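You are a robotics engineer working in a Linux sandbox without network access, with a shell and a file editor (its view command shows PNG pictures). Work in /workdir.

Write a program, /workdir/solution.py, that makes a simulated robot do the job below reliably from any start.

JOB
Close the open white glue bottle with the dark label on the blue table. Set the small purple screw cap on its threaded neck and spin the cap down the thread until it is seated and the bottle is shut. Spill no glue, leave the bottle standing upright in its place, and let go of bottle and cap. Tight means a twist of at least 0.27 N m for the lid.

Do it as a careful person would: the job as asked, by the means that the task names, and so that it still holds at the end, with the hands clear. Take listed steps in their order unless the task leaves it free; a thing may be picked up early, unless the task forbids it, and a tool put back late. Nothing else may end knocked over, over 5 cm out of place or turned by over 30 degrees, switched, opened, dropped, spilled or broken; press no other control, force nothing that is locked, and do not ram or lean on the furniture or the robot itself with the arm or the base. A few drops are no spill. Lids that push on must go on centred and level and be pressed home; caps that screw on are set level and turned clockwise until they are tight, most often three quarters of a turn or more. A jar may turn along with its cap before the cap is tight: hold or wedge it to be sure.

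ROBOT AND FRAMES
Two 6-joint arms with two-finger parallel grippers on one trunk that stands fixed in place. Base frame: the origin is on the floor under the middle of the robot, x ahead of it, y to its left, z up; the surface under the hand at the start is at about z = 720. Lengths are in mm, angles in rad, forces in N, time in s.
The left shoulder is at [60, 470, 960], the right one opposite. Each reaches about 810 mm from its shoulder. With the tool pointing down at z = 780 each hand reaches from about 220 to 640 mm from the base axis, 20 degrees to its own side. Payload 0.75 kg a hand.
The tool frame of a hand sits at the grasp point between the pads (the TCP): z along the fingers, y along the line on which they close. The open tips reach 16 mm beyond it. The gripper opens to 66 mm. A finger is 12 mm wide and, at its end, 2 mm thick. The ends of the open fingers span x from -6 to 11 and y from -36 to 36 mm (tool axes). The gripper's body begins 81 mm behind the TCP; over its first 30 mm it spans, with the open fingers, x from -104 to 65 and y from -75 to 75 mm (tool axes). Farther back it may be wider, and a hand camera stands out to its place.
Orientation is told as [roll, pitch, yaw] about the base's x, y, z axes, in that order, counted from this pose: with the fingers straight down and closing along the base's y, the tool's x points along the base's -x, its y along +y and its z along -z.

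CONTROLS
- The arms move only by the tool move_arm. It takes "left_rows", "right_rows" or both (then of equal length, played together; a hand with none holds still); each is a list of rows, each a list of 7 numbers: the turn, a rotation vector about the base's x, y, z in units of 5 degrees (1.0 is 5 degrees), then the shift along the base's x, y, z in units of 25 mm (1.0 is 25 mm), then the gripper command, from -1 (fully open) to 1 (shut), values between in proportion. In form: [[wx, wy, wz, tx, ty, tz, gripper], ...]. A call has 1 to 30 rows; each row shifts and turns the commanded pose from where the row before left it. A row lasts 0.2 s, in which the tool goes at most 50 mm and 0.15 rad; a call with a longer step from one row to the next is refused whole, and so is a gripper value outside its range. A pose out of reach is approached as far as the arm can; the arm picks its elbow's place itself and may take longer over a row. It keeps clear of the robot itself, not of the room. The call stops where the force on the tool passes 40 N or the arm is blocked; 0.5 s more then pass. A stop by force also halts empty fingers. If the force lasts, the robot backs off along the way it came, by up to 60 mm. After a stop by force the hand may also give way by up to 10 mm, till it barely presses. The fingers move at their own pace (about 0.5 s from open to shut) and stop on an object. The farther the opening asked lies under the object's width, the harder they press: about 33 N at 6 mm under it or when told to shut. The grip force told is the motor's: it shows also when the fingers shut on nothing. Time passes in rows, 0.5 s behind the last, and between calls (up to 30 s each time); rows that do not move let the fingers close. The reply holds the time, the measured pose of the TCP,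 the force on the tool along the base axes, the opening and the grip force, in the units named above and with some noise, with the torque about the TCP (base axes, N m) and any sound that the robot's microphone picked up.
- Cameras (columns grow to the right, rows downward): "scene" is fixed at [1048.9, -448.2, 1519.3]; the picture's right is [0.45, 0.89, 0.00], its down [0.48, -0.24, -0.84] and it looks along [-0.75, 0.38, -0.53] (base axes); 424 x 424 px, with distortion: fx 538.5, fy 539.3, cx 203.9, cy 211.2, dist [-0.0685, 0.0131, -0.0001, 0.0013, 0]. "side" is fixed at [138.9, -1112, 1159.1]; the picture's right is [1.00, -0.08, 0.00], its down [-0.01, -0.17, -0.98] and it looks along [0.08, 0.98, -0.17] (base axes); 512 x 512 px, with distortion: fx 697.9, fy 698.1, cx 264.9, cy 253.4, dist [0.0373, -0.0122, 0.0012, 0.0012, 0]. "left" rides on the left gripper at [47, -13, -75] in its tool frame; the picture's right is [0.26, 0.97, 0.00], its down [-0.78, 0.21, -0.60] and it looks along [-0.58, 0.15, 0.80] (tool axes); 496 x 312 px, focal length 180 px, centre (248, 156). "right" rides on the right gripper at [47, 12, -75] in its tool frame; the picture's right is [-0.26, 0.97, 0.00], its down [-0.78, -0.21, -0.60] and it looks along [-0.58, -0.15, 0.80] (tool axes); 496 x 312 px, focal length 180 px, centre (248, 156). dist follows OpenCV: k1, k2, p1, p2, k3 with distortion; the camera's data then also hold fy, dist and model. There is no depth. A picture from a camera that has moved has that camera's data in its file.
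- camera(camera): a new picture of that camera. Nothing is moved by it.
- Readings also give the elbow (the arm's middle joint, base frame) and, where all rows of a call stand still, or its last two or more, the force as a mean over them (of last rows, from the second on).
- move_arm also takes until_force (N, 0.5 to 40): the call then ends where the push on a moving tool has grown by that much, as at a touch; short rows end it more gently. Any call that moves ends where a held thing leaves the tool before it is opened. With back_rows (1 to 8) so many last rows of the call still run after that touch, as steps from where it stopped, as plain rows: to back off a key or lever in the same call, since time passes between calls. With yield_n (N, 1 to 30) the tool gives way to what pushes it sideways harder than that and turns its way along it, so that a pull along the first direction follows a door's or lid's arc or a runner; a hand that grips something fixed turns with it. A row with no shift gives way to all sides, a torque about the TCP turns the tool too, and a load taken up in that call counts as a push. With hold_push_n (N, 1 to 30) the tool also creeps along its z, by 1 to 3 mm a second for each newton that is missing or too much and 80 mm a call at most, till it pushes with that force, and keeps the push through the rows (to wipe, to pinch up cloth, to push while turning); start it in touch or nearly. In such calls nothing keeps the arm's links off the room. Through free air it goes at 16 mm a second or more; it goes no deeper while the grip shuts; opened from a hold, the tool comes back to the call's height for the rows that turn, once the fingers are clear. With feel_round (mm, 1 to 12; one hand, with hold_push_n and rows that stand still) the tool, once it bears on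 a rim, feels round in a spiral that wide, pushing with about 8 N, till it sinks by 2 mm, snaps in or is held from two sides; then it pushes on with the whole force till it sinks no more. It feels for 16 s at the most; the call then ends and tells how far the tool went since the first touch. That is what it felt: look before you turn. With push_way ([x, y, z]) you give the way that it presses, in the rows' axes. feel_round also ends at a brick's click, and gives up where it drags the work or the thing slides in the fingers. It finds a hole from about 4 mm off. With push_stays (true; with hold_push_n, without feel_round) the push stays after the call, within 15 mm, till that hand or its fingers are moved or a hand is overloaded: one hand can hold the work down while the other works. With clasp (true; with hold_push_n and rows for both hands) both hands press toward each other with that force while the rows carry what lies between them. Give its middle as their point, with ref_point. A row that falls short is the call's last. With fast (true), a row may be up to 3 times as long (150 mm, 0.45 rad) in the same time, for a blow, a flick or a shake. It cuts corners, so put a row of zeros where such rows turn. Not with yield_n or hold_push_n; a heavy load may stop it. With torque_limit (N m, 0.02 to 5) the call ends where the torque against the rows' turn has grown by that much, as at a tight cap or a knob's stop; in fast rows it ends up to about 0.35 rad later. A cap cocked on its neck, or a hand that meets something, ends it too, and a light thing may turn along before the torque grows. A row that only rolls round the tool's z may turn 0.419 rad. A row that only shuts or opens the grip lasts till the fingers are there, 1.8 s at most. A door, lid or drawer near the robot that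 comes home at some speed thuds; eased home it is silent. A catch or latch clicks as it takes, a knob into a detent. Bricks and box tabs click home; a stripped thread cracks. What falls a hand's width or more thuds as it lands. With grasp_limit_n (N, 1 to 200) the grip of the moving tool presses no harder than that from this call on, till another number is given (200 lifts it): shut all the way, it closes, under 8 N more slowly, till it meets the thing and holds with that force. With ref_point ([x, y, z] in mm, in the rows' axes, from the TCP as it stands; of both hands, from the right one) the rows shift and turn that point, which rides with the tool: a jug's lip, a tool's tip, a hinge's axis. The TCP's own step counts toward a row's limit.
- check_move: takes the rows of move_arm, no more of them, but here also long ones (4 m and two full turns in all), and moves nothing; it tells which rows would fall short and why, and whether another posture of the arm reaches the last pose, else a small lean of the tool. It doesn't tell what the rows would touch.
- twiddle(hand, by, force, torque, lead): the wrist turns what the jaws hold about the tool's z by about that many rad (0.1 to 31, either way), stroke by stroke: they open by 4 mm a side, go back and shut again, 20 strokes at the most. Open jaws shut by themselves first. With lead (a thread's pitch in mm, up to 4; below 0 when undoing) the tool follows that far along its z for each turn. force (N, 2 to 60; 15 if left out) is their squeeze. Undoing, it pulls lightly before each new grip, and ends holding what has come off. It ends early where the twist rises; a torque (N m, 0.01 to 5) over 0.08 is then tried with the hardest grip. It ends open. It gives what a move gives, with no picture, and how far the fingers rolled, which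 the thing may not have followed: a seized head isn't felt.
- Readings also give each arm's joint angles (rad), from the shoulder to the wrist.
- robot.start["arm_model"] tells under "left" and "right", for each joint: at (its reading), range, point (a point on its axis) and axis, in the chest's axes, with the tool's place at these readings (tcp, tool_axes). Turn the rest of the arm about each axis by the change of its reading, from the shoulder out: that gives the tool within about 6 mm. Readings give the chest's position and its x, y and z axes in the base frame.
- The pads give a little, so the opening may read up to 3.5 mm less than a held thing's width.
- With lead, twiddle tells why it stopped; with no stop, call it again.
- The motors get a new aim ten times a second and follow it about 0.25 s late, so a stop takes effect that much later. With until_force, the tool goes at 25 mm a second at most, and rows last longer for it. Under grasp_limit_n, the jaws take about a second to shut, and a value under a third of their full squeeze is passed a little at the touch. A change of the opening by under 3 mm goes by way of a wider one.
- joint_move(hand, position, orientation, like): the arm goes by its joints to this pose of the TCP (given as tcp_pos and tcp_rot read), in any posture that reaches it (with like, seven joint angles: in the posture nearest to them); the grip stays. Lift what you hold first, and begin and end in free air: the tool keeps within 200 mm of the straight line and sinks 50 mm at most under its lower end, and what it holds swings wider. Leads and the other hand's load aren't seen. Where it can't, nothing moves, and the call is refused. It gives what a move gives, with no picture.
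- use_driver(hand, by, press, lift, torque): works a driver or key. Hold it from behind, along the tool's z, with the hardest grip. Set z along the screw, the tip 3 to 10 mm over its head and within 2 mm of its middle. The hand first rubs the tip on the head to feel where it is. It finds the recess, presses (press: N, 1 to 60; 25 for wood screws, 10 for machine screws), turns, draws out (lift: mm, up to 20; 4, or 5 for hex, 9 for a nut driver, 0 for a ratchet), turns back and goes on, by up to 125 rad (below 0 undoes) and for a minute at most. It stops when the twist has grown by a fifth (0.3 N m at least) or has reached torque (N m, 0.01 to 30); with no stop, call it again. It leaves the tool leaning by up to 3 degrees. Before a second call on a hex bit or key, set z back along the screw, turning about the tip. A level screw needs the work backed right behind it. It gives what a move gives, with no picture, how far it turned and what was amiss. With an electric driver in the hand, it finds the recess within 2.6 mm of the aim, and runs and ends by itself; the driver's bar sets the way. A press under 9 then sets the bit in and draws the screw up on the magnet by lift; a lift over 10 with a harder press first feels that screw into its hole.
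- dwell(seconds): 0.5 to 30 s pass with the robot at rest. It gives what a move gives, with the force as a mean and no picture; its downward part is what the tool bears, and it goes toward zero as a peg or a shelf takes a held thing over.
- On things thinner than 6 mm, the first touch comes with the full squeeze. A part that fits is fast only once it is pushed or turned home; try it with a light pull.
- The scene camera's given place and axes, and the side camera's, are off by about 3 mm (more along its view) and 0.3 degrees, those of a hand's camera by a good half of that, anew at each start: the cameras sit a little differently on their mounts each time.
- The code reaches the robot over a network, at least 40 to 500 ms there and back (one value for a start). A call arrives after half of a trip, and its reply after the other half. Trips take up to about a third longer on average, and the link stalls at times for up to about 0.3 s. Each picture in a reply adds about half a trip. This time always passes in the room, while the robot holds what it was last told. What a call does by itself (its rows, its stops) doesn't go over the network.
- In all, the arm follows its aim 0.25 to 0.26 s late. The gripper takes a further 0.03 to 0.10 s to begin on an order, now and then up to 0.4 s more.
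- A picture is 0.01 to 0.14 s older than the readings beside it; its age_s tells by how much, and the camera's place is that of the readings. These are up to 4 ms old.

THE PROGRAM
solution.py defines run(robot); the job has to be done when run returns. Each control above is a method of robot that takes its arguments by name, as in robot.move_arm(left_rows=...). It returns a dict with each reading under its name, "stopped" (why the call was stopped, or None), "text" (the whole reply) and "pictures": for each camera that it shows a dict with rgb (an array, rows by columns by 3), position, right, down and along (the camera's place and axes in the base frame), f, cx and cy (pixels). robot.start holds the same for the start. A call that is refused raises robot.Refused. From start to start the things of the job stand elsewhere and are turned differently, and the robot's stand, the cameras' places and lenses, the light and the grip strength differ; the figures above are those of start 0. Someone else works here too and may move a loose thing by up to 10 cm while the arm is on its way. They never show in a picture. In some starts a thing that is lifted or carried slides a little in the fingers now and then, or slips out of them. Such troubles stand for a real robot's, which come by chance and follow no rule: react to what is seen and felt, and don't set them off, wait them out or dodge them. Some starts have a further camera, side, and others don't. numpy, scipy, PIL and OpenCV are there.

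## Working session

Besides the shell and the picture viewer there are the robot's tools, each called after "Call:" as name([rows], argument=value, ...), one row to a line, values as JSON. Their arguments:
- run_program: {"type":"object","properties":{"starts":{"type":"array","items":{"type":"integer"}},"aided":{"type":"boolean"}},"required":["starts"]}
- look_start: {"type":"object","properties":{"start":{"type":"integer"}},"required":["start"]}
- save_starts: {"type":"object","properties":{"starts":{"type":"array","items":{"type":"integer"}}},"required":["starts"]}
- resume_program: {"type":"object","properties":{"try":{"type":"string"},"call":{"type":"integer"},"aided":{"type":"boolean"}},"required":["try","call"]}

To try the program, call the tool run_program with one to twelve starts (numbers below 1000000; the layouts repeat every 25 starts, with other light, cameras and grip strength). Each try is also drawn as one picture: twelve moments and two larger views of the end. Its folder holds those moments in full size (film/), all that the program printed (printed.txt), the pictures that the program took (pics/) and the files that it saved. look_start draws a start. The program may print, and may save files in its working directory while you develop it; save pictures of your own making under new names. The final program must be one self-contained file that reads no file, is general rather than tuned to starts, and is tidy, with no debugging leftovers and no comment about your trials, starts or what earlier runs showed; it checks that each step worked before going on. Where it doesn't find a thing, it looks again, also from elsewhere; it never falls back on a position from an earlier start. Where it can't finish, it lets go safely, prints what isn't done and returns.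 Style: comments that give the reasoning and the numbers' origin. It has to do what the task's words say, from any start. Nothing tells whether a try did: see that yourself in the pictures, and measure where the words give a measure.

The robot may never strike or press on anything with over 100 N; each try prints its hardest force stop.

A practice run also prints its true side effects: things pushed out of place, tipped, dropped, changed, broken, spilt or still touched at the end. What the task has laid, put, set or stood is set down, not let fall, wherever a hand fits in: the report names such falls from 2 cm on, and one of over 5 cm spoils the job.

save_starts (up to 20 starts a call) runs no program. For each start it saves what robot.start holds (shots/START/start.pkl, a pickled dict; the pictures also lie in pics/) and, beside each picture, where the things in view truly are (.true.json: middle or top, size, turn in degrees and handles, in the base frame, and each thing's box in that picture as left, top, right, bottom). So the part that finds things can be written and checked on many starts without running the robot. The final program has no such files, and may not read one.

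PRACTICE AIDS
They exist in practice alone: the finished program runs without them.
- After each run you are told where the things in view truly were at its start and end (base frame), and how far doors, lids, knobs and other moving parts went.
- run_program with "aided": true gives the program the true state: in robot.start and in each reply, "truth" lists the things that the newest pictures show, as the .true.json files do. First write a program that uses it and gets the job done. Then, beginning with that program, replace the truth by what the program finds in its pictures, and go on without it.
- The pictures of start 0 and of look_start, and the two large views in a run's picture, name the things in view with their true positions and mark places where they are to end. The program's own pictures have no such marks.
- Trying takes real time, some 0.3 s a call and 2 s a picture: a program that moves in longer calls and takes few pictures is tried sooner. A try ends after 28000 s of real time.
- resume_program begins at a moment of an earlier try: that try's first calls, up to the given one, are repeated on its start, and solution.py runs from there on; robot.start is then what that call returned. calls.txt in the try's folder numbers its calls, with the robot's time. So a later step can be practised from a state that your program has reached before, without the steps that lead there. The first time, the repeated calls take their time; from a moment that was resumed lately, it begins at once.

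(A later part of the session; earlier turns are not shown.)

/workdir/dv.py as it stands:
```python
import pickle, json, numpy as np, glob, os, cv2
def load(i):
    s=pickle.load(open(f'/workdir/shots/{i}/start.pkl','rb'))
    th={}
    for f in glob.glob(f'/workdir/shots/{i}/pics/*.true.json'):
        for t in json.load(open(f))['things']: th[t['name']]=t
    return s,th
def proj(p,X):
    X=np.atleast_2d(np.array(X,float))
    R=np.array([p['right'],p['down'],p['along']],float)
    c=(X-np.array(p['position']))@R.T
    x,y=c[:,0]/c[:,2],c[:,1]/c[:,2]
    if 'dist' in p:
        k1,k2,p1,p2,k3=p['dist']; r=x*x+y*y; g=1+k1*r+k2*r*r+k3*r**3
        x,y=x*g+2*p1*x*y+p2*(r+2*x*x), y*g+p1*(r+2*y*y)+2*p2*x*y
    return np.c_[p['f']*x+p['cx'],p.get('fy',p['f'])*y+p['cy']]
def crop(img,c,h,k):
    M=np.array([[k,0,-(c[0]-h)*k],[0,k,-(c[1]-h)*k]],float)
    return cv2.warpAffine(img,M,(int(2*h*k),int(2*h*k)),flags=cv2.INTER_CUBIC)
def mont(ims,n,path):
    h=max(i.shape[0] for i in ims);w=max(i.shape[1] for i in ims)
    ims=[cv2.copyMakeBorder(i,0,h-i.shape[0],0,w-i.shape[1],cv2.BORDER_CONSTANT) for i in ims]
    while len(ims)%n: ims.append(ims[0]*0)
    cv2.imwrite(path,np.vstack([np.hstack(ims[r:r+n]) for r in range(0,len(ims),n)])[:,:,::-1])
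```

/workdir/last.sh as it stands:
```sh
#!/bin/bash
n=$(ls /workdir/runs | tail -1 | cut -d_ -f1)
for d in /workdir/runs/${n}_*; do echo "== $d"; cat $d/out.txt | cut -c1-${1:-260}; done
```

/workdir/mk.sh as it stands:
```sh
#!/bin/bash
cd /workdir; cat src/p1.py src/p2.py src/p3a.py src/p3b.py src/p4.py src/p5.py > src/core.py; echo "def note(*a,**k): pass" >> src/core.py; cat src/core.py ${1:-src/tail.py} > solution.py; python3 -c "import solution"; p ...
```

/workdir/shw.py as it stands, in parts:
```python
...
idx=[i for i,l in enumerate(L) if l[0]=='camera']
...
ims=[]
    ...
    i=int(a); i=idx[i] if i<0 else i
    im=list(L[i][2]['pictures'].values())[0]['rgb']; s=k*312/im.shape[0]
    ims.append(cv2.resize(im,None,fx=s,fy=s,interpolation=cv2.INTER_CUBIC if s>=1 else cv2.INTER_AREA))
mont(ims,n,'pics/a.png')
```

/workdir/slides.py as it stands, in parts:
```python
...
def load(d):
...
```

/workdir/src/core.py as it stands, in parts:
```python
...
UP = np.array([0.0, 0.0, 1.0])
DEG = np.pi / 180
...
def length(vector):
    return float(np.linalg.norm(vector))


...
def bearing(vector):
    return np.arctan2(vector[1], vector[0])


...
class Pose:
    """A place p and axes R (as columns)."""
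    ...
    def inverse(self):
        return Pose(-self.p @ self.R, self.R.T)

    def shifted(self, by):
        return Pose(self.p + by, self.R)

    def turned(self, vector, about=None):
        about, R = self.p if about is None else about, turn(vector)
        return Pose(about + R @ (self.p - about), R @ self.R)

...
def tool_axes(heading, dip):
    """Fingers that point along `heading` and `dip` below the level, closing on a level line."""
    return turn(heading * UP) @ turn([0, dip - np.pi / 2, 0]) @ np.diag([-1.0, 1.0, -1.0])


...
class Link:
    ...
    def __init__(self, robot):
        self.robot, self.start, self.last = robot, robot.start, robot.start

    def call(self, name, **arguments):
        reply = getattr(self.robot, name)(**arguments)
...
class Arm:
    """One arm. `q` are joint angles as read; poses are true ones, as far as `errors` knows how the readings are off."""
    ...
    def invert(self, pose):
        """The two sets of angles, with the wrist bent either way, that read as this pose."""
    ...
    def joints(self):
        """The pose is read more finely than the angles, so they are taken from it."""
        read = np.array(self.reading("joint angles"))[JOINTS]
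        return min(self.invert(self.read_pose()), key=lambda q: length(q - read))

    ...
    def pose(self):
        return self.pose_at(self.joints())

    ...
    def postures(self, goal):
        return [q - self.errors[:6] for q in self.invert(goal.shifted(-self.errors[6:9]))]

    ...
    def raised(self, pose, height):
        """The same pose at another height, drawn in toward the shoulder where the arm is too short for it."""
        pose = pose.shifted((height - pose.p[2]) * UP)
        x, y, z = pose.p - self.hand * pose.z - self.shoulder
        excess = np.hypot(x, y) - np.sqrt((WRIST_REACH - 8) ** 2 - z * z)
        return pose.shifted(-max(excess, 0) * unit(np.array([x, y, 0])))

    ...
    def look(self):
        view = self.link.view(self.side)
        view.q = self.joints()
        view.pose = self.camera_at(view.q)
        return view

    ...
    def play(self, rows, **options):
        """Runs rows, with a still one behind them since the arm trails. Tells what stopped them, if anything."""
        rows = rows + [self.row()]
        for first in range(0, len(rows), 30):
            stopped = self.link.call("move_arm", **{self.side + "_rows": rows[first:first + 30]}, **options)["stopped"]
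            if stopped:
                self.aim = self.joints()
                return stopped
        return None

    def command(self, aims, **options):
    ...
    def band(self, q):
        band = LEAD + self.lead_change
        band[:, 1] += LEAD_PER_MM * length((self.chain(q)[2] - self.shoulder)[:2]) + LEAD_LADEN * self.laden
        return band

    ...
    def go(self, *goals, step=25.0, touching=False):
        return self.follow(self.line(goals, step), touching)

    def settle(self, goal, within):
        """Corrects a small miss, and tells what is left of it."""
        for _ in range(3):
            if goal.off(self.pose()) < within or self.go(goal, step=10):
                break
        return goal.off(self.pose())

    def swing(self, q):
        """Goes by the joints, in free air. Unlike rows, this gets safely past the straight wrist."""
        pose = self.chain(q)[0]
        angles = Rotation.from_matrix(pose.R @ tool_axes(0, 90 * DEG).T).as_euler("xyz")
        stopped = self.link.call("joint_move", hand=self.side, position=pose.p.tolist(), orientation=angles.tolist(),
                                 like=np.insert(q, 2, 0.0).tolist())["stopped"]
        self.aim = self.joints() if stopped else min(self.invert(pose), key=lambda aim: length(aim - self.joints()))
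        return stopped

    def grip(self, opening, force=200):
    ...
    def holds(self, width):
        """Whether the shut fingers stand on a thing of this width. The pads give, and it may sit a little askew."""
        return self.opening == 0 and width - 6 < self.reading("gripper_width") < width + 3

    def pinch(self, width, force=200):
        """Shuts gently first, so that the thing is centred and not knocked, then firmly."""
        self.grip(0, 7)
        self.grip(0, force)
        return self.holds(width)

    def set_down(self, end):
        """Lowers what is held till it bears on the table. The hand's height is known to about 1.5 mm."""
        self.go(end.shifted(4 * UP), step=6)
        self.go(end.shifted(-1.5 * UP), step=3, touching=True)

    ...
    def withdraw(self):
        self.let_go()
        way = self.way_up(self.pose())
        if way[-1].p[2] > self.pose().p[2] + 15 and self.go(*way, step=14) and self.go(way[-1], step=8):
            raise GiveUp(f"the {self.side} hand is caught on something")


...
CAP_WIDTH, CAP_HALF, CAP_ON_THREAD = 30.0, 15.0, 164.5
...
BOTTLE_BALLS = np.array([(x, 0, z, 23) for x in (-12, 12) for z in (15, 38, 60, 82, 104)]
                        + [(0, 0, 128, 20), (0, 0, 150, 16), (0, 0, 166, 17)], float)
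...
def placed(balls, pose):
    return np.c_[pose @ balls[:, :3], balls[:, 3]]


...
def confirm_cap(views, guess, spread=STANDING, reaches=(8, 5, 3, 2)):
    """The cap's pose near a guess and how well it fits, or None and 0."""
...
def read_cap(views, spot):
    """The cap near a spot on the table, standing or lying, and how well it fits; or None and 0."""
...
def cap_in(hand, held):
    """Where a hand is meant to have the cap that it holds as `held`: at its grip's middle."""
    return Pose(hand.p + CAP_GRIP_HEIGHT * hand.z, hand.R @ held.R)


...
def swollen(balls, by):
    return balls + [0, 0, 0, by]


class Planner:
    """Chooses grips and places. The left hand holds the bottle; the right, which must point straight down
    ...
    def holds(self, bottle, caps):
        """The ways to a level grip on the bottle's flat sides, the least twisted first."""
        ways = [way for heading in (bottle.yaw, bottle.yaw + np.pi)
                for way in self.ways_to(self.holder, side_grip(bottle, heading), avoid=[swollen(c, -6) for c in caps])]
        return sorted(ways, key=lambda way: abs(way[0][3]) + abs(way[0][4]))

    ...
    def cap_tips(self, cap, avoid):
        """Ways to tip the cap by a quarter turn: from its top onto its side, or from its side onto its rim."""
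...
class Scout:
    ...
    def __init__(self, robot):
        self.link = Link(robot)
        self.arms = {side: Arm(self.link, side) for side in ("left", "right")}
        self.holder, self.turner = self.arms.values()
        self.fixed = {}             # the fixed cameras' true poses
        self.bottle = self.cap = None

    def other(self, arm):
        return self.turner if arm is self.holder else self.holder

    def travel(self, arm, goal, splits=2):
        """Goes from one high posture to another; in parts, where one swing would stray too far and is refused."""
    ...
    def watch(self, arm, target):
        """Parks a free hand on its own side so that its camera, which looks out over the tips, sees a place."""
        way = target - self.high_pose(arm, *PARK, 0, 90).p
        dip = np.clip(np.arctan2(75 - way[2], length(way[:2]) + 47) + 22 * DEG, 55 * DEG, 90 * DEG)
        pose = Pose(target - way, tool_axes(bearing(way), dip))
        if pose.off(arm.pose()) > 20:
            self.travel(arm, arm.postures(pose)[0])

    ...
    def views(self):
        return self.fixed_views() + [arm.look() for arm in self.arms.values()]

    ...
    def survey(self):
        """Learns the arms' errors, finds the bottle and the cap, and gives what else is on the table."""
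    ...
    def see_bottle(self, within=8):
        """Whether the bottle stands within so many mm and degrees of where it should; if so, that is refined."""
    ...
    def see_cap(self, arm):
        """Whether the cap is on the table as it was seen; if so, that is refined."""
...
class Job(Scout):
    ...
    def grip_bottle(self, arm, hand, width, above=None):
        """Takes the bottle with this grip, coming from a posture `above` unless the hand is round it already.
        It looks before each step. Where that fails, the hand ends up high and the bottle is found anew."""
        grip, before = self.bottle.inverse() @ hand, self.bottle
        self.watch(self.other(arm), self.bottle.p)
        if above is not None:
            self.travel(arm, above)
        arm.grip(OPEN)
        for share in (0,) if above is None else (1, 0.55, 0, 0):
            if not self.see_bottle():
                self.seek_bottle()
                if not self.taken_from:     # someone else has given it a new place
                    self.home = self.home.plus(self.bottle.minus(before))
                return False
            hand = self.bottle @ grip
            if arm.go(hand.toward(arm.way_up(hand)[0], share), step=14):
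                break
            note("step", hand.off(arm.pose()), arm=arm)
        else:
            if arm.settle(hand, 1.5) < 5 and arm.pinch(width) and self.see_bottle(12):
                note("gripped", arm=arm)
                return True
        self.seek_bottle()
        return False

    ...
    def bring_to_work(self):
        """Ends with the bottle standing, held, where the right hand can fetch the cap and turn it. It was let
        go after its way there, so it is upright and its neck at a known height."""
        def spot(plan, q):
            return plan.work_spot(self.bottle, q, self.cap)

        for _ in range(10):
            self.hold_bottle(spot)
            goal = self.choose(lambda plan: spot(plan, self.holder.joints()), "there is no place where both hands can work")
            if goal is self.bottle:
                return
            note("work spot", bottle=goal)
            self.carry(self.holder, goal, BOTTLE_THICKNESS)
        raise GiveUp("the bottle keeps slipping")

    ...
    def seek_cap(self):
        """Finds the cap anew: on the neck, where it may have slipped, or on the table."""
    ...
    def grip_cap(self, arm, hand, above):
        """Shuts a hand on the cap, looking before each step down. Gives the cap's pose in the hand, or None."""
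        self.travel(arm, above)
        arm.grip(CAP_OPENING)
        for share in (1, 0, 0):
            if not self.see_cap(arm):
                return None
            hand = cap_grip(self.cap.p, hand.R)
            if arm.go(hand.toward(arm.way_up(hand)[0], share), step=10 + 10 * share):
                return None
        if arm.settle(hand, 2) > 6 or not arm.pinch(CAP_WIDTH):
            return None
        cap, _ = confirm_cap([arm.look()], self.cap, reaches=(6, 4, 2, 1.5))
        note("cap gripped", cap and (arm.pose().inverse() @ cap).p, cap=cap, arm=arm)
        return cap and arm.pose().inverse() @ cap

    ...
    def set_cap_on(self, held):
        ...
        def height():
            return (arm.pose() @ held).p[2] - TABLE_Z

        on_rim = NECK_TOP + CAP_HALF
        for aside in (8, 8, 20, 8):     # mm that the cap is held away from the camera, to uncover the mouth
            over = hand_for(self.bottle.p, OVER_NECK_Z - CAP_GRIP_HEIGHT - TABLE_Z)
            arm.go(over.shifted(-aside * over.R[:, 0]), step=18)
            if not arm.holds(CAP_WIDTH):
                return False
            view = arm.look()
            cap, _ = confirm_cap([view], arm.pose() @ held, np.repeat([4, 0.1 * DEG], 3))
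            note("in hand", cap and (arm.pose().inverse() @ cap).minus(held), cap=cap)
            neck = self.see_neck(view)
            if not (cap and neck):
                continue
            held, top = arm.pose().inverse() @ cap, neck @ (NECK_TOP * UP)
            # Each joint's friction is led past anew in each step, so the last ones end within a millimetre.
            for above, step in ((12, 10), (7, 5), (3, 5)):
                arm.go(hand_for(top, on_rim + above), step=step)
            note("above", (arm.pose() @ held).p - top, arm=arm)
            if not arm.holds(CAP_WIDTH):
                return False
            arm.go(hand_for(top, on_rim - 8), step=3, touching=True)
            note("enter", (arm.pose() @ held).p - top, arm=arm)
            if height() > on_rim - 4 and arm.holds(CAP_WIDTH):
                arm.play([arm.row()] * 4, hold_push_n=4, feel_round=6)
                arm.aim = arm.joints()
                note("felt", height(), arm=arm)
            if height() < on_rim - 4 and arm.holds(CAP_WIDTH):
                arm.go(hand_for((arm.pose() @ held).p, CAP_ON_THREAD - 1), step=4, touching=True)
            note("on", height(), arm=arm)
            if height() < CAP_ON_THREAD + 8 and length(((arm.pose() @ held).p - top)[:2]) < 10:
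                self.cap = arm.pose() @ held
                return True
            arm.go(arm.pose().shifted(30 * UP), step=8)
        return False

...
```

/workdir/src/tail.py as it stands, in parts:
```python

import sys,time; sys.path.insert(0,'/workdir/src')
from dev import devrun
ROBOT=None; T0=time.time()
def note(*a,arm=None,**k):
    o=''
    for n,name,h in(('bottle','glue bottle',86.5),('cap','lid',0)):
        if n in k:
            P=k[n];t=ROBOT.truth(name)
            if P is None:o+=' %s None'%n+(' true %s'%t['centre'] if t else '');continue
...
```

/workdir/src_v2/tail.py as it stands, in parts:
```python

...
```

```bash
cd /workdir; python3 jt.py 016_start13 left 92 117 | grep -v "m 0\|j 0"; python3 jt.py 016_start13 left 127 213 | awk '/m 0|j 0/{if(NR%8)next}1'; grep -c "it sank" runs/01[34]*/out.txt | tr '\n' ' '
```

```text
# 92 m 2  80.0 dq     0.0    0.0    0.0    0.0  lead    5.3 -24.7   6.0 -10.2  tau   0.89 -3.42  0.63 -2.26 z 800.5 
# 93 m 2  81.0 dq     3.7    0.6    1.4   -2.0  lead    2.6 -27.0   4.9  -8.1  tau   0.81 -4.32 -0.05 -2.54 z 800.4 
# 94 m 2  82.0 dq     2.2   -1.3    1.1    1.5  lead    0.1 -27.9   3.5  -9.6  tau   0.36 -4.73 -0.30 -2.59 z 800.5 
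# 95 m 2  83.0 dq    -4.5    0.5   -3.5   -1.6  lead   -0.3 -29.6  -9.0  -8.1  tau  -0.06 -4.20 -3.40 -1.95 z 801.1 
# 96 m 2  85.9 dq     0.5   -2.4   -4.0   -1.2  lead   -0.8 -27.1  -5.0  -6.9  tau   0.20 -2.62 -1.86 -0.89 z 802.9 7
# 97 m 2  86.9 dq     0.1   -0.5   -0.3    0.7  lead   -0.9 -26.6  -4.7  -7.6  tau  -0.13 -1.71 -1.75 -0.53 z 803.0 200
#102 m 4  88.7 dq    -0.6  -42.7   14.9   22.7  lead   -0.3 -44.2   8.6   4.1  tau  -0.17 -7.31 -1.36 -3.53 z 813.4 
#103 m16  92.5 dq   162.5   14.8 -242.9  195.8  lead    0.4  -5.2 -11.7  -4.4  tau  -0.60  2.20 -1.35  1.60 z 813.3 
#108 m16  96.7 dq   112.7   94.8 -345.3  150.7  lead    0.9 -10.4 -12.4  -2.8  tau  -1.09  1.82 -1.97  1.68 z 812.6 
#113 m 2  98.1 dq     0.6   20.3  -12.1   -7.5  lead   -0.9 -11.8  -9.6 -11.0  tau  -1.59  2.44 -1.58  1.40 z 806.6 
#114 m 3  99.3 dq     0.2   11.5   -6.2   -5.1  lead   -4.0  -8.3 -10.2 -11.9  tau  -0.94  2.65 -1.10  1.39 z 803.7 
#115 m 2 100.3 dq    -0.5    2.0   -1.6   -3.6  lead   -1.5 -10.3  -8.6  -2.4  tau  -1.19  2.84 -1.15  1.39 z 803.7 
#116 m 2 101.4 dq     0.9   -0.1   -0.2    0.5  lead   -2.4 -10.2  -8.3  -2.9  tau  -2.38  2.19 -1.41  1.87 z 803.8 200
#117 m 2 102.6 dq    -1.1    0.6   -2.0   -0.4  lead   -1.4 -10.8  -6.3  -2.5  tau  -1.41  1.73 -0.83  1.27 z 804.2 200
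#127 m 2 105.5 dq     0.0    0.0    0.0    0.0  lead   -1.6 -11.3 -10.6  -4.0  tau  -1.94  1.81 -1.62  1.50 z 803.2 
#128 m 2 108.4 dq    -1.7    0.6   -6.2    1.5  lead    0.2 -11.9  -4.3  -5.5  tau  -0.69  1.49 -0.79  1.32 z 804.1 7
#129 m 2 109.4 dq     0.3    0.0   -0.1    0.4  lead   -0.1 -11.9  -4.3  -5.9  tau  -0.51  0.74 -1.28  1.03 z 804.1 200
#141 m 0 119.2 dq     0.0    0.0    0.0    0.0  lead   -0.8 -13.8  -1.4  -6.7  tau  -0.08  0.95  0.34  0.29 z 803.7 
#151 m 0 133.7 dq     0.0    0.0    0.0    0.0  lead    0.2 -15.4   0.4  -4.0  tau  -0.08  1.05  0.47  0.39 z 803.7 
#159 j 0 161.4 dq     0.4   -0.2    0.6    0.2  lead    7.4 -12.2  -1.2 -11.4  tau  -0.54 -0.43 -0.01  0.04 z 804.0 
#169 m 0 172.3 dq    -0.2    0.4   -0.4   -0.0  lead    7.9 -12.3  -0.7 -12.0  tau  -0.05  0.07 -0.03  0.09 z 803.8 
#177 m 0 183.3 dq     0.2   -0.6    0.4    1.4  lead    9.2 -11.6  -1.3 -12.8  tau  -0.10 -0.32 -0.11  0.17 z 803.8 
#184 d 0 190.6 dq    -0.0    0.5   -0.1   -1.2  lead    9.1 -12.6  -0.6 -11.2  tau   0.28  0.03 -0.48  0.22 z 803.7 
#185 d 0 191.7 dq    -0.4    0.2   -0.6   -0.2  lead    9.5 -12.8   0.0 -11.1  tau   0.75  0.52  0.23  0.17 z 803.7 
#187 d 0 193.7 dq     0.8   -0.9    1.4    1.6  lead    8.8 -11.7  -1.7 -12.4  tau   0.29 -0.24 -0.61  0.04 z 803.7 
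#188 d 0 194.7 dq    -0.4    0.7   -0.7   -1.4  lead    9.2 -12.5  -0.9 -11.1  tau  -0.14 -0.03 -0.37  0.18 z 803.7 
#197 j 0 203.5 dq    -0.4    0.4   -1.3   -0.2  lead    9.1 -12.7   0.6 -11.5  tau   0.08 -0.05 -0.23  0.05 z 803.8 
#198 m 4 204.9 dq    -3.4  -41.2   15.1   24.9  lead    5.5 -47.1   6.4 -11.3  tau   1.15 -6.78 -0.39 -2.97 z 816.7 
#199 m16 208.7 dq  -121.1  -94.5  350.5 -142.0  lead    8.3 -37.2  10.9 -22.0  tau   0.54 -6.28 -0.49 -3.35 z 814.2 
#204 m15 212.7 dq  -156.1  -27.6  254.6 -180.5  lead    5.7 -23.2  11.2 -26.6  tau   1.16 -5.02 -0.10 -2.96 z 813.9 
#209 m 3 214.3 dq     3.7   29.9  -12.0  -21.6  lead    5.7   3.1  -5.9 -20.8  tau  -0.01  2.66 -0.58  1.23 z 808.0 
#210 m 5 215.8 dq    -1.5   25.7   -9.6  -17.1  lead    8.4   7.7  -4.1 -15.6  tau  -0.35  3.77 -0.73  1.83 z 802.5 
#211 m 2 216.8 dq     2.2    1.6   -0.5   -3.1  lead    0.7   1.4  -3.6  -2.9  tau  -0.84  1.34 -1.29  1.13 z 802.5 
#212 m 2 217.8 dq     0.6   -0.8   -0.7    5.2  lead    0.2   2.2  -2.9  -8.0  tau  -0.82  1.65 -0.50  1.23 z 801.9 200
#213 m 2 218.9 dq    -2.1   -0.2   -1.1    1.6  lead    2.3   2.4  -1.8  -9.6  tau  -1.07  1.78 -0.38  1.22 z 801.9 200
runs/013_start0/out.txt:2 runs/013_start1/out.txt:0 runs/013_start2/out.txt:2 runs/013_start3/out.txt:0 runs/013_start4/out.txt:2 runs/013_start5/out.txt:0 runs/014_start11/out.txt:2 runs/014_start12/out.txt:0 runs/014_start13/out.txt:0 runs/014_start14/out.txt:0 runs/014_start15/out.txt:0 runs/014_start16/out.txt:0 runs/014_start17/out.txt:0 runs/014_start18/out.txt:0 runs/014_start6/out.txt:0 runs/014_start7/out.txt:0 runs/014_start8/out.txt:0 runs/014_start9/out.txt:0 
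```

```bash
cd /workdir; for d in 013_start0 013_start2 014_start11; do n=$(grep -a "STOPPED" runs/$d/out.txt | head -1 | sed 's/.*#\([0-9]*\) .*/\1/'); echo $d $n; python3 jt.py $d left $((n-1)) $((n+2)); python3 jt.py $d right $((n-1)) $((n+3)); done; python3 jt.py 016_start13 left 151 156; python3 - <<'E'
import pickle
L=pickle.load(open('/workdir/runs/016_start13/log.pkl','rb'))
print(L[153][2]['text'][:700])
E
```

```text
013_start0 87
# 86 m 0 117.9 dq     0.0    0.0    0.0    0.0  lead    0.9 -14.4   1.8  -1.5  tau   0.02  1.83  0.35  0.80 z 804.9 
# 87 m 0 124.5 dq    -0.3    0.7   -1.4   -0.4  lead    1.2 -15.2   3.2  -1.1  tau  -0.16 -0.68 -0.86  0.25 z 804.8 
# 88 m 0 125.9 dq     0.4   -0.4    0.3    1.4  lead    0.8 -14.8   2.9  -2.5  tau   0.19 -0.34 -0.31  0.18 z 804.8 200
# 89 m 0 127.6 dq     0.1   -1.0   -0.2    2.8  lead    0.7 -13.8   3.1  -5.3  tau   0.13 -0.61 -0.20  0.02 z 804.8 
# 86 m 4 117.9 dq     0.0    0.0    0.0    0.0  lead   -1.0   2.9  11.8  -8.5  tau  -0.03  9.52  8.56  2.27 z 915.8 
# 87 m 5 124.5 dq     0.9    4.9   72.1  -91.7  lead    0.0   0.0   0.0   0.0  tau  -0.20  1.00  1.39  0.76 z 892.4 
# 88 m 2 125.9 dq    -0.8    0.3   -0.5    0.6  lead    0.8  -0.3   0.5  -0.6  tau   0.30  0.83  1.11  0.48 z 892.4 200
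# 89 m 5 127.6 dq     0.7  -47.6  -99.0  120.0  lead    0.1 -31.8   0.4   0.4  tau  -0.31 -4.15 -2.29  0.29 z 945.9 
# 90 j 0 130.5 dq    -0.5   39.0   -9.9   45.3  lead   -1.1  -6.1 -12.7   1.8  tau  -0.59 -2.21 -5.89 -3.77 z 928.5 
013_start2 99
# 98 m 0 121.2 dq     0.0    0.0    0.0    0.0  lead    0.1 -14.0  -0.6  -4.0  tau   0.06  1.61  0.41  0.41 z 816.3 
# 99 m 0 138.9 dq    -2.4    0.8   -2.6    1.4  lead    2.5 -14.7   2.0  -5.4  tau  -0.23  1.77  0.60  0.31 z 816.4 
#100 m 0 140.1 dq    -1.0    0.6   -0.2   -1.4  lead    3.5 -15.3   2.3  -4.0  tau   0.02  1.15  0.25  0.06 z 816.4 200
#101 m 0 141.7 dq     0.9   -0.1    0.4   -0.3  lead    2.6 -15.2   1.8  -3.7  tau  -0.47  1.29  0.20  0.13 z 816.4 
# 98 m 5 121.2 dq     0.0    0.0    0.0    0.0  lead   -1.8   3.9   4.6  -6.4  tau  -0.07  8.43  6.83  1.22 z 910.0 
# 99 m 5 138.9 dq   -15.1   15.7   52.6  -70.9  lead    0.0   0.0   0.0   0.0  tau   0.21  2.43  3.27  1.23 z 886.7 
#100 m 2 140.1 dq    -0.6   -0.3    0.9   -1.0  lead    0.6   0.3  -0.9   1.0  tau  -0.42  1.23  2.26  1.08 z 886.6 200
#101 m 5 141.7 dq     0.9  -44.1  -99.5  113.7  lead   -0.3 -38.3   4.7   5.3  tau   0.03 -4.08 -2.47  0.15 z 938.0 
#102 j 0 144.6 dq     9.0   17.1   -0.2   33.8  lead    3.0  -4.8  -2.9   1.9  tau   0.22  0.44 -1.10 -0.91 z 929.4 
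014_start11 101
#100 m 0 119.5 dq     0.0    0.0    0.0    0.0  lead    3.0 -19.2  -0.8  -1.0  tau   0.67  1.09  0.83  0.26 z 807.8 
#101 m 0 126.3 dq     0.7    0.6    0.0   -2.0  lead    2.3 -19.8  -0.8   1.0  tau  -0.10  0.42 -0.42 -0.15 z 807.8 
#102 m 0 127.5 dq     1.0    0.0    0.0   -0.1  lead    1.3 -19.8  -0.9   1.1  tau   0.07  0.49 -0.08  0.05 z 807.8 200
#103 m 0 129.1 dq     0.2   -0.1    0.2   -0.1  lead    1.1 -19.8  -1.1   1.2  tau   0.01  0.62 -0.18  0.14 z 807.8 
#100 m 4 119.5 dq     0.0    0.0    0.0    0.0  lead   -3.4  -4.3  19.3 -11.6  tau  -0.71  8.59  8.77  2.79 z 908.2 
#101 m 5 126.3 dq    -1.2   18.0   50.0  -66.0  lead    0.0   0.0   0.0   0.0  tau   0.13 -0.16 -1.22 -0.80 z 884.8 
#102 m 2 127.5 dq    -0.4   -0.3    0.9   -0.6  lead    0.4   0.3  -0.9   0.6  tau  -0.17  0.81  1.58  0.80 z 884.7 200
#103 m 5 129.1 dq    -1.0  -54.3  -87.2  111.8  lead    1.4 -30.7  -2.7   1.7  tau  -0.41 -4.61 -3.37 -0.34 z 937.1 
#104 j 0 132.1 dq     0.3   35.0  -13.0   46.3  lead    0.3  -6.3 -12.8   3.1  tau  -0.18 -0.92 -4.23 -3.00 z 923.8 
#151 m 0 133.7 dq     0.0    0.0    0.0    0.0  lead    0.2 -15.4   0.4  -4.0  tau  -0.08  1.05  0.47  0.39 z 803.7 
#152 m 0 135.2 dq    -0.7   -0.5    1.5    0.2  lead    0.9 -14.9  -1.2  -4.2  tau   0.49  0.86  0.46  0.33 z 803.7 
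#153 m 0 152.4 dq    -6.1   -1.2   -0.9    4.6  lead    7.0 -13.7  -0.2  -8.8  tau  -0.40 -0.39 -0.12 -0.04 z 803.9 
#154 m 0 153.5 dq    -0.3   -1.1    0.3    2.3  lead    7.3 -12.6  -0.6 -11.1  tau   0.04 -0.59 -0.11 -0.04 z 803.9 
#155 m 0 154.5 dq    -0.8   -0.0   -0.5   -0.1  lead    8.1 -12.6  -0.0 -11.0  tau  -0.03 -0.33 -0.10  0.05 z 804.0 
#156 m 0 155.7 dq     0.7   -0.4    1.2    0.4  lead    7.4 -12.2  -1.2 -11.4  tau  -0.07 -0.45 -0.10 -0.02 z 804.0 200
t: 152.4
left_tcp_pos: [295.8, -28.7, 803.9]
left_tcp_rot: [-0.009, -1.412, -1.639]
left_contact_force: [-0.7, -0.6, -1.0]
left_mean force: [0.05, 1.44, 1.96]
left_torque: [-0.13, -0.06, 0.09]
left_gripper_width: 38.4
left_finger_force: 28.0
left_joint angles: [0.878, 0.869, 0.0, 1.841, -0.871, -1.115, 0.33]
left_elbow: [231.0, 264.1, 1107.8]
right_tcp_pos: [284.9, -19.9, 894.9]
right_tcp_rot: [-0.102, -0.028, 1.241]
right_contact_force: [1.6, 4.1, 4.1]
right_mean force: [-1.03, -1.14, 9.45]
right_torque: [-0.18, 0.23, 0.04]
right_gripper_width: 28.1
right_finger_force: 29.3
right_joint angles: [1.147, 0.557, 0.0, 1.318, -0.105, 1.232, -0.061]
right_elbow: [146.1, -278.9, 1182.8]
right joint
```

```bash
cd /workdir; cat > ed.py <<'E'
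def sub(path, a, b, n=1):
    path='/workdir/src/'+path+'.py'
    s=open(path).read(); assert s.count(a)==n,(path,a,s.count(a)); open(path,'w').write(s.replace(a,b))
E
python3 - <<'E'
from ed import sub
sub('p2','''        self.robot, self.start, self.last = robot, robot.start, robot.start
''','''        self.robot, self.start, self.last = robot, robot.start, robot.start
        self.arms = {side: Arm(self, side) for side in ("left", "right")}
''')
sub('p5','''        self.arms = {side: Arm(self.link, side) for side in ("left", "right")}
''','''        self.arms = self.link.arms
''')
sub('p2','''            if stopped:
                self.aim = self.joints()
                return stopped
        return None
''','''            if stopped or "feel_round" in options:
                self.recount()
                return stopped
        return None

    def recount(self):
        """A stop resets both arms' commands to where they are; the idle one keeps what makes up for its sag."""
        for arm in self.link.arms.values():
            arm.aim = arm.joints() + (arm is not self) * arm.band(arm.joints()).mean(0)
''')
sub('p2','''        self.aim = self.joints() if stopped else min(self.invert(pose), key=lambda aim: length(aim - self.joints()))
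        return stopped
''','''        self.aim = min(self.invert(pose), key=lambda aim: length(aim - self.joints()))
        if stopped:
            self.recount()
        return stopped
''')
sub('p5','''                arm.aim = arm.joints()
''','')
sub('p5','''            if height() < on_rim - 4 and arm.holds(CAP_WIDTH):''','''            if CAP_ON_THREAD + 3 < height() < on_rim - 4 and arm.holds(CAP_WIDTH):''')
sub('p5','(1, 0.55, 0, 0):','(1, 0.55, 0.12, 0):')
sub('p5','''            if arm.settle(hand, 1.5) < 5 and arm.pinch(width) and self.see_bottle(12):
''','''            if arm.settle(hand, 3.5) < 6 and arm.pinch(width) and self.see_bottle(12):
''')
sub('p5','''            if goal is self.bottle:
                return
''','''            if goal is self.bottle:
                # A hand at rest creeps on the way it last went, so its last move is a light push onto the table.
                self.holder.go(self.holder.pose().shifted(-1.5 * UP), touching=True)
                return
''')
sub('p5','for share in (1, 0, 0):','for share in (1, 0.2, 0):')
sub('p5','arm.settle(hand, 2) > 6','arm.settle(hand, 3.5) > 6')
sub('p5','np.repeat([4, 0.1 * DEG], 3))','np.repeat([3, 0.1 * DEG], 3))')
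E
cat > src/t_tip.py <<'E'

def tiptest(robot):
    job=Job(robot)
    room=job.survey(); job.planners=[Planner(job.holder,job.turner,room,c) for c in (1,.5)]; job.home=job.bottle
    plan=job.planners[0]; avoid=[swollen(placed(BOTTLE_BALLS,job.bottle),10)]
    for k in range(2):
        cap=job.cap
        if k==1: cap=Pose(cap.p,known.R).turned(np.pi*UP)
        t=time.time(); arm,hand,above,poses=next(plan.cap_tips(cap,avoid)); note('plan',time.time()-t,arm.side,hand.z,poses[-1].z,poses[-1].p)
        job.watch(job.other(arm),cap.p)
        held=job.grip_cap(arm,hand,above)
        if held and not arm.go(*poses[:-1],step=15) and arm.holds(CAP_WIDTH):
            note('over',arm=arm)
            known=job.cap=cap_in(poses[-1],held); arm.set_down(job.cap@held.inverse()); note('down',job.cap.z,arm=arm)
        arm.withdraw(); note('up',arm=arm); job.watch(arm,job.cap.p); job.seek_cap()
        a=job.turner
        for z in (965,800,965):
            P=Pose([*job.cap.p[:2],z],tool_axes(bearing(job.cap.p-a.shoulder),90*DEG))
            if z>900 and a.pose().p[2]>900: job.travel(a,a.postures(a.raised(P,z))[0])
            else: a.go(a.raised(P,z))
            job.see_cap(a)
real_run=tiptest
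E
cat src/tail.py src/t_tip.py > /tmp/t.py; ./mk.sh /tmp/t.py
```

```text
(no output)
```

Call:
run_program(starts=[14], aided=true)

```text
start 14: the program ran to its end; ended at 51 s after 37 calls; force stops 0; side effects: none; picture: runs/017_start14/film.png
truly, at the start (base frame, mm): glue bottle middle [458.0, 179.0, 806.0], turned 39.0 degrees; lid middle [410.0, -70.0, 735.0], turned 180.0 degrees; cleaner spray trigger middle [520.0, -340.0, 900.0], turned to -0.0 degrees (shut 0.0, open 20.0); cleaner spray middle [520.0, -370.0, 832.0], turned -90.0 degrees; ankle boot middle [638.0, 310.0, 772.0], turned -179.0 degrees
truly, at the end (base frame, mm): glue bottle middle [458.0, 179.0, 806.0], turned 39.0 degrees; lid middle [410.0, -70.0, 735.0], turned 180.0 degrees; cleaner spray trigger middle [520.0, -340.0, 900.0], turned to -0.0 degrees (shut 0.0, open 20.0); cleaner spray middle [520.0, -370.0, 832.0], turned -90.0 degrees
truly, parts that move: cleaner spray trigger turns from 0 (shut) to 20 (open) degrees: -0 at the start, -0 to -0 on the way, -0 at the end
Traceback (most recent call last):
  File "/workdir/src/dev.py", line 33, in devrun
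    try: main(robot)
         ~~~~^^^^^^^
  File "solution.py", line 1596, in main
    real_run(robot)
    ~~~~~~~~^^^^^^^
  File "solution.py", line 1605, in tiptest
    if k==1: cap=Pose(cap.p,known.R).turned(np.pi*UP)
                            ^^^^^
UnboundLocalError: cannot access local variable 'known' where it is not associated with a value
```

```bash
cd /workdir; ./last.sh 200 | grep -av "^#22 .* read"
```

```text
== /workdir/runs/017_start14
#22 23s calibrated 12 [125.8 256.5 366.3 365.5 194.  334.6 315.7 337.6 357.1 191.9 276.5 293.5] [-0.6 -0.1  0.   1.6 -0.1  3.5  1.3  0.1 -0.1 -0.5 -0.5  0.2] [ 0.7 -0.3  0.  -1.8 -1.7  2.1 -1.8  0.2 -
#22 32s found bottle [460.  177.4 806.5] y38 t0.0 ERR [ 2.  -1.6  0.5] y-1 tt0 cap [412.3 -71.3 735.5] y13 t0.0 ERR [ 2.3 -1.3  0.5] tt0
#22 32s plan 0.03 right [ 0.7  0.  -0.7] [-0.3  0.6 -0.7] [422.3 -64.1 740.2]
#26 44s read 0.00 0.00
#26 44s see cap None true [410.0, -70.0, 735.0]
#26 up | [406.5 -75.9 957.6] z [42.  -0.8] F -7 -14 -1 Tz -0.11 w 52.1 0.0 <410 -70 735 y180 t0> <458 179 806 y39 t0>
#31 49s read 0.00 0.00
#31 49s read 4.00 3.29
#31 50s read 0.00 0.31
#31 50s read 0.00 0.44
#31 50s read 0.38 0.78
#31 50s read 0.00 0.00
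#31 50s sought [-0. -0.  1.] cap [412.6 -71.6 735.4] y15 t0.0 ERR [ 2.6 -1.6  0.4] tt0
#33 53s read 1.00 0.84
#33 53s see cap [413.2 -72.1 735. ] y8 t0.0 ERR [ 3.2 -2.1 -0. ] tt0
#35 56s read 1.00 0.71
#35 56s see cap [414.3 -73.6 735. ] y0 t0.0 ERR [ 4.3 -3.6 -0. ] tt0
#37 59s read 1.00 0.81
#37 59s see cap [413.4 -71.4 735. ] y4 t0.0 ERR [ 3.4 -1.4 -0. ] tt0
Traceback (most recent call last):
  File "/workdir/src/dev.py", line 33, in devrun
    try: main(robot)
         ~~~~^^^^^^^
  File "solution.py", line 1596, in main
    real_run(robot)
    ~~~~~~~~^^^^^^^
  File "solution.py", line 1605, in tiptest
    if k==1: cap=Pose(cap.p,known.R).turned(np.pi*UP)
                            ^^^^^
UnboundLocalError: cannot access local variable 'known' where it is not associated with a value
```

```bash
cd /workdir; python3 - <<'E'
from ed import sub
sub('p5','def see_cap(self, arm):','def see_cap(self):')
sub('p5','read_cap([arm.look()], self.cap.p)','read_cap(self.views(), self.cap.p)')
sub('p5','self.see_cap(arm)','self.see_cap()')
sub('t_tip','job.see_cap(a)','job.see_cap()')
E
cat src/tail.py src/t_tip.py > /tmp/t.py; ./mk.sh /tmp/t.py
```

```text
(no output)
```

Call:
run_program(starts=[14], aided=true)

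```text
start 14: the program ran to its end; ended at 66 s after 67 calls; force stops 0; side effects: none; picture: runs/018_start14/film.png
truly, at the start (base frame, mm): glue bottle middle [458.0, 179.0, 806.0], turned 39.0 degrees; lid middle [410.0, -70.0, 735.0], turned 180.0 degrees; cleaner spray trigger middle [520.0, -340.0, 900.0], turned to -0.0 degrees (shut 0.0, open 20.0); cleaner spray middle [520.0, -370.0, 832.0], turned -90.0 degrees; ankle boot middle [638.0, 310.0, 772.0], turned -179.0 degrees
truly, at the end (base frame, mm): glue bottle middle [458.0, 179.0, 806.0], turned 39.0 degrees; lid middle [410.0, -68.0, 735.0], turned 180.0 degrees; cleaner spray trigger middle [520.0, -340.0, 900.0], turned to -0.0 degrees (shut 0.0, open 20.0); cleaner spray middle [520.0, -370.0, 832.0], turned -90.0 degrees
truly, parts that move: cleaner spray trigger turns from 0 (shut) to 20 (open) degrees: -0 at the start, -0 to -0 on the way, -0 at the end
Traceback (most recent call last):
  File "/workdir/src/dev.py", line 33, in devrun
    try: main(robot)
         ~~~~^^^^^^^
  File "solution.py", line 1596, in main
    real_run(robot)
    ~~~~~~~~^^^^^^^
  File "solution.py", line 1605, in tiptest
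    if k==1: cap=Pose(cap.p,known.R).turned(np.pi*UP)
                            ^^^^^
UnboundLocalError: cannot access local variable 'known' where it is not associated with a value
```

```bash
cd /workdir; ./last.sh 200 | grep -av "read 0\."
```

```text
== /workdir/runs/018_start14
#22 24s calibrated 12 [124.6 249.4 364.8 372.8 191.  333.9 322.4 337.5 350.2 192.2 269.3 285.7] [-0.6 -0.1  0.   1.6 -0.1  3.6  1.4  0.2 -0.1 -0.6 -0.5 -0.1] [ 0.7 -0.2 -0.1 -1.8 -1.6  2.1 -1.9  0.2 -
#22 26s read 9.82 7.87
#22 31s found bottle [460.1 177.2 806.5] y38 t0.0 ERR [ 2.1 -1.8  0.5] y-1 tt0 cap [412.5 -71.6 735.5] y13 t0.0 ERR [ 2.5 -1.6  0.5] tt0
#22 31s plan 0.03 right [ 0.7  0.  -0.7] [-0.3  0.6 -0.7] [422.3 -64.1 740.2]
#29 41s read 3.00 2.54
#29 41s see cap [412.5 -71.7 735.4] y-6 t0.0 ERR [ 2.5 -1.7  0.4] tt0
#34 45s read 2.82 2.31
#34 45s see cap [414.7 -76.4 734.7] y-16 t0.0 ERR [ 4.7 -6.4 -0.3] tt0
#39 48s read 1.34 1.41
#39 48s see cap [413.4 -75.7 735.1] y-16 t0.0 ERR [ 3.4 -5.7  0.1] tt0
#43 cap gripped None cap None true [410.0, -68.0, 735.0] | [408.9 -74.7 739.8] z [42.7  0.2] F -3 -6 6 Tz -0.03 w 28.0 27.4 <410 -68 735 y180 t0> <458 179 806 y39 t0>
#47 up | [406.1 -74.6 964.3] z [42.3  0.4] F 0 -1 -10 Tz 0.35 w 52.1 0.1 <410 -68 735 y180 t0> <458 179 806 y39 t0>
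#52 59s read 4.00 3.44
#52 60s sought [-0. -0.  1.] cap [412.5 -69.7 735.4] y16 t0.0 ERR [ 2.5 -1.7  0.4] tt0
#57 63s read 4.00 3.23
#57 63s see cap [413.2 -70.1 735.3] y-6 t0.0 ERR [ 3.2 -2.1  0.3] tt0
#62 66s read 4.00 3.02
#62 66s see cap [414.9 -71.7 734.9] y2 t0.0 ERR [ 4.9 -3.7 -0.1] tt0
#67 69s read 4.00 3.27
#67 69s see cap [412.9 -69.8 735.4] y14 t0.0 ERR [ 2.9 -1.8  0.4] tt0
Traceback (most recent call last):
  File "/workdir/src/dev.py", line 33, in devrun
    try: main(robot)
         ~~~~^^^^^^^
  File "solution.py", line 1596, in main
    real_run(robot)
    ~~~~~~~~^^^^^^^
  File "solution.py", line 1605, in tiptest
    if k==1: cap=Pose(cap.p,known.R).turned(np.pi*UP)
                            ^^^^^
UnboundLocalError: cannot access local variable 'known' where it is not associated with a value
```

```bash
cd /workdir; cat shw.py; cat > pic.py <<'E'
import sys,pickle,glob
from dv import *
# pic.py RUN ncol scale idx...
L=pickle.load(open(glob.glob(f'runs/{sys.argv[1]}*/log.pkl')[0],'rb')); ims=[]
for i in map(int,sys.argv[4:]):
    n,k,r=L[i]; im=np.ascontiguousarray(r['pictures'][k['camera']]['rgb']); s=float(sys.argv[3]); im=cv2.resize(im,None,fx=s,fy=s,interpolation=cv2.INTER_CUBIC)
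    cv2.putText(im,'%d %s'%(i,k['camera']),(4,14),0,.5,(255,255,0),1); ims.append(im)
mont(ims,int(sys.argv[2]),'pics/a.png')
E
python3 pic.py 018 2 1 34 39 43 29
```

```text
import sys,pickle,cv2,glob
from dv import mont
run=sys.argv[1]; L=pickle.load(open(glob.glob(f'runs/{run}*/log.pkl')[0],'rb'))
idx=[i for i,l in enumerate(L) if l[0]=='camera']
if len(sys.argv)<3: print([(i,L[i][1]['camera']) for i in idx]); sys.exit()
n=int(sys.argv[2]); k=float(sys.argv[3])
ims=[]
for a in sys.argv[4:]:
    i=int(a); i=idx[i] if i<0 else i
    im=list(L[i][2]['pictures'].values())[0]['rgb']; s=k*312/im.shape[0]
    ims.append(cv2.resize(im,None,fx=s,fy=s,interpolation=cv2.INTER_CUBIC if s>=1 else cv2.INTER_AREA))
mont(ims,n,'pics/a.png')
```

View /workdir/pics/a.png

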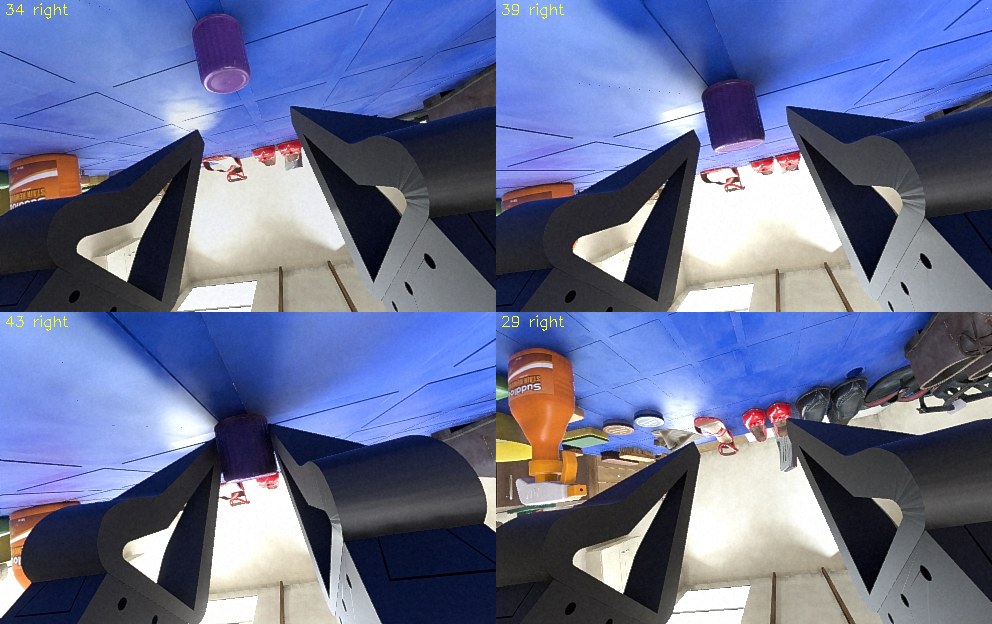

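```bash
cd /workdir; python3 - <<'E'
import pickle,glob,numpy as np
L=pickle.load(open(glob.glob('runs/018*/log.pkl')[0],'rb'))
for i,pts in((43,[(244,125),(244,145),(230,140),(260,140),(244,90),(210,110),(420,250),(300,170)]),(39,[(238,100),(238,125),(238,70)])):
    im=L[i][2]['pictures']['right']['rgb'].astype(float)
    print([im[y-3:y+4,x-3:x+4].mean((0,1)).round().tolist() for x,y in pts])
E
```

```text
[[26.0, 21.0, 62.0], [30.0, 25.0, 65.0], [25.0, 19.0, 59.0], [29.0, 21.0, 54.0], [24.0, 36.0, 84.0], [159.0, 167.0, 187.0], [8.0, 17.0, 48.0], [96.0, 94.0, 98.0]]
[[42.0, 28.0, 82.0], [42.0, 30.0, 85.0], [26.0, 45.0, 108.0]]
```

```bash
cd /workdir; python3 - <<'E'
from ed import sub
sub('p1','(r - g > 6 + 0.04 * r)','(r - g > 1 + 0.08 * r)')
sub('p5','''        note("cap gripped", cap and (arm.pose().inverse() @ cap).p, cap=cap, arm=arm)
        return cap and arm.pose().inverse() @ cap
''','''        held = arm.pose().inverse() @ (cap or self.cap)
        note("cap gripped", held.p, cap=cap, arm=arm)
        return Pose(held.p * [1, 0, 1], held.R)     # the jaws have centred it
''')
E
cat src/tail.py src/t_tip.py > /tmp/t.py; ./mk.sh /tmp/t.py
```

```text
(no output)
```

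Call:
run_program(starts=[14], aided=true)

```text
start 14: the program ran to its end; ended at 58 s after 60 calls; force stops 0; side effects: none; picture: runs/019_start14/film.png
truly, at the start (base frame, mm): glue bottle middle [458.0, 179.0, 806.0], turned 39.0 degrees; lid middle [410.0, -70.0, 735.0], turned 180.0 degrees; cleaner spray trigger middle [520.0, -340.0, 900.0], turned to -0.0 degrees (shut 0.0, open 20.0); cleaner spray middle [520.0, -370.0, 832.0], turned -90.0 degrees; ankle boot middle [638.0, 310.0, 772.0], turned -179.0 degrees
truly, at the end (base frame, mm): glue bottle middle [458.0, 179.0, 806.0], turned 39.0 degrees; lid middle [410.0, -70.0, 735.0], turned 180.0 degrees; cleaner spray trigger middle [520.0, -340.0, 900.0], turned to -0.0 degrees (shut 0.0, open 20.0); cleaner spray middle [520.0, -370.0, 832.0], turned -90.0 degrees
truly, parts that move: cleaner spray trigger turns from 0 (shut) to 20 (open) degrees: -0 at the start, -0 to -0 on the way, -0 at the end
Traceback (most recent call last):
  File "/workdir/src/dev.py", line 33, in devrun
    try: main(robot)
         ~~~~^^^^^^^
  File "solution.py", line 1597, in main
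    real_run(robot)
    ~~~~~~~~^^^^^^^
  File "solution.py", line 1606, in tiptest
    if k==1: cap=Pose(cap.p,known.R).turned(np.pi*UP)
                            ^^^^^
UnboundLocalError: cannot access local variable 'known' where it is not associated with a value
```

```bash
cd /workdir; ./last.sh 200 | grep -av "read 0\."
```

```text
== /workdir/runs/019_start14
#22 24s calibrated 12 [127.4 251.6 355.1 375.8 185.2 323.8 315.  346.  353.1 172.6 283.9 291.1] [-0.6 -0.1  0.1  1.6 -0.2  3.6  1.4  0.3 -0.1 -0.5 -0.7  0.3] [ 0.7 -0.3 -0.1 -1.8 -1.6  2.  -1.8  0.2 -
#22 26s read 9.71 8.09
#22 30s found bottle [459.5 176.8 806.5] y38 t0.0 ERR [ 1.5 -2.2  0.5] y-1 tt0 cap [412.  -72.  735.5] y12 t0.0 ERR [ 2.  -2.   0.5] tt0
#22 30s plan 0.03 right [ 0.7  0.  -0.7] [-0.3  0.6 -0.7] [422.3 -64.1 740.2]
#29 41s read 3.00 2.42
#29 41s see cap [412.  -72.1 735.4] y7 t0.0 ERR [ 2.  -2.1  0.4] tt0
#34 44s read 2.88 2.32
#34 44s see cap [414.5 -76.5 734.8] y-8 t0.0 ERR [ 4.5 -6.5 -0.2] tt0
#39 47s read 1.21 1.60
#39 47s see cap [411.4 -74.3 735.3] y-9 t90.0 ERR [ 1.4 -4.3  0.3] tt0
#40 up | [408.3 -76.2 964.8] z [42.2  0.4] F 0 -1 -9 Tz 0.36 w 52.1 0.0 <410 -70 735 y180 t0> <458 179 806 y39 t0>
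#45 53s read 4.00 3.33
#45 54s sought [-0. -0.  1.] cap [412.4 -72.2 735.4] y14 t0.0 ERR [ 2.4 -2.2  0.4] tt0
#50 57s read 4.00 3.33
#50 57s see cap [412.4 -72.3 735.4] y7 t0.0 ERR [ 2.4 -2.3  0.4] tt0
#55 61s read 3.91 3.05
#55 61s see cap [414.7 -74.1 734.9] y-3 t0.0 ERR [ 4.7 -4.1 -0.1] tt0
#60 64s read 4.00 3.30
#60 64s see cap [412.3 -72.1 735.4] y7 t0.0 ERR [ 2.3 -2.1  0.4] tt0
Traceback (most recent call last):
  File "/workdir/src/dev.py", line 33, in devrun
    try: main(robot)
         ~~~~^^^^^^^
  File "solution.py", line 1597, in main
    real_run(robot)
    ~~~~~~~~^^^^^^^
  File "solution.py", line 1606, in tiptest
    if k==1: cap=Pose(cap.p,known.R).turned(np.pi*UP)
                            ^^^^^
UnboundLocalError: cannot access local variable 'known' where it is not associated with a value
```

```bash
cd /workdir; python3 - <<'E'
from ed import sub
sub('p5','''    def see_cap(self):
        """Whether the cap is on the table as it was seen; if so, that is refined."""
        cap, _ = read_cap(self.views(), self.cap.p)
''','''    def see_cap(self, covered):
        """Whether the cap is on the table as it was seen; if so, that is refined. Once a hand covers it from
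        most cameras, standing can't be told from lying any more."""
        views = self.views()
        cap, _ = confirm_cap(views, self.cap, reaches=(14, 8, 5, 3, 2)) if covered else read_cap(views, self.cap.p)
''')
sub('p5','self.see_cap()','self.see_cap(covered=share < 1)')
sub('t_tip','job.see_cap()','job.see_cap(False)')
E
cat src/tail.py src/t_tip.py > /tmp/t.py; ./mk.sh /tmp/t.py
```

```text
(no output)
```

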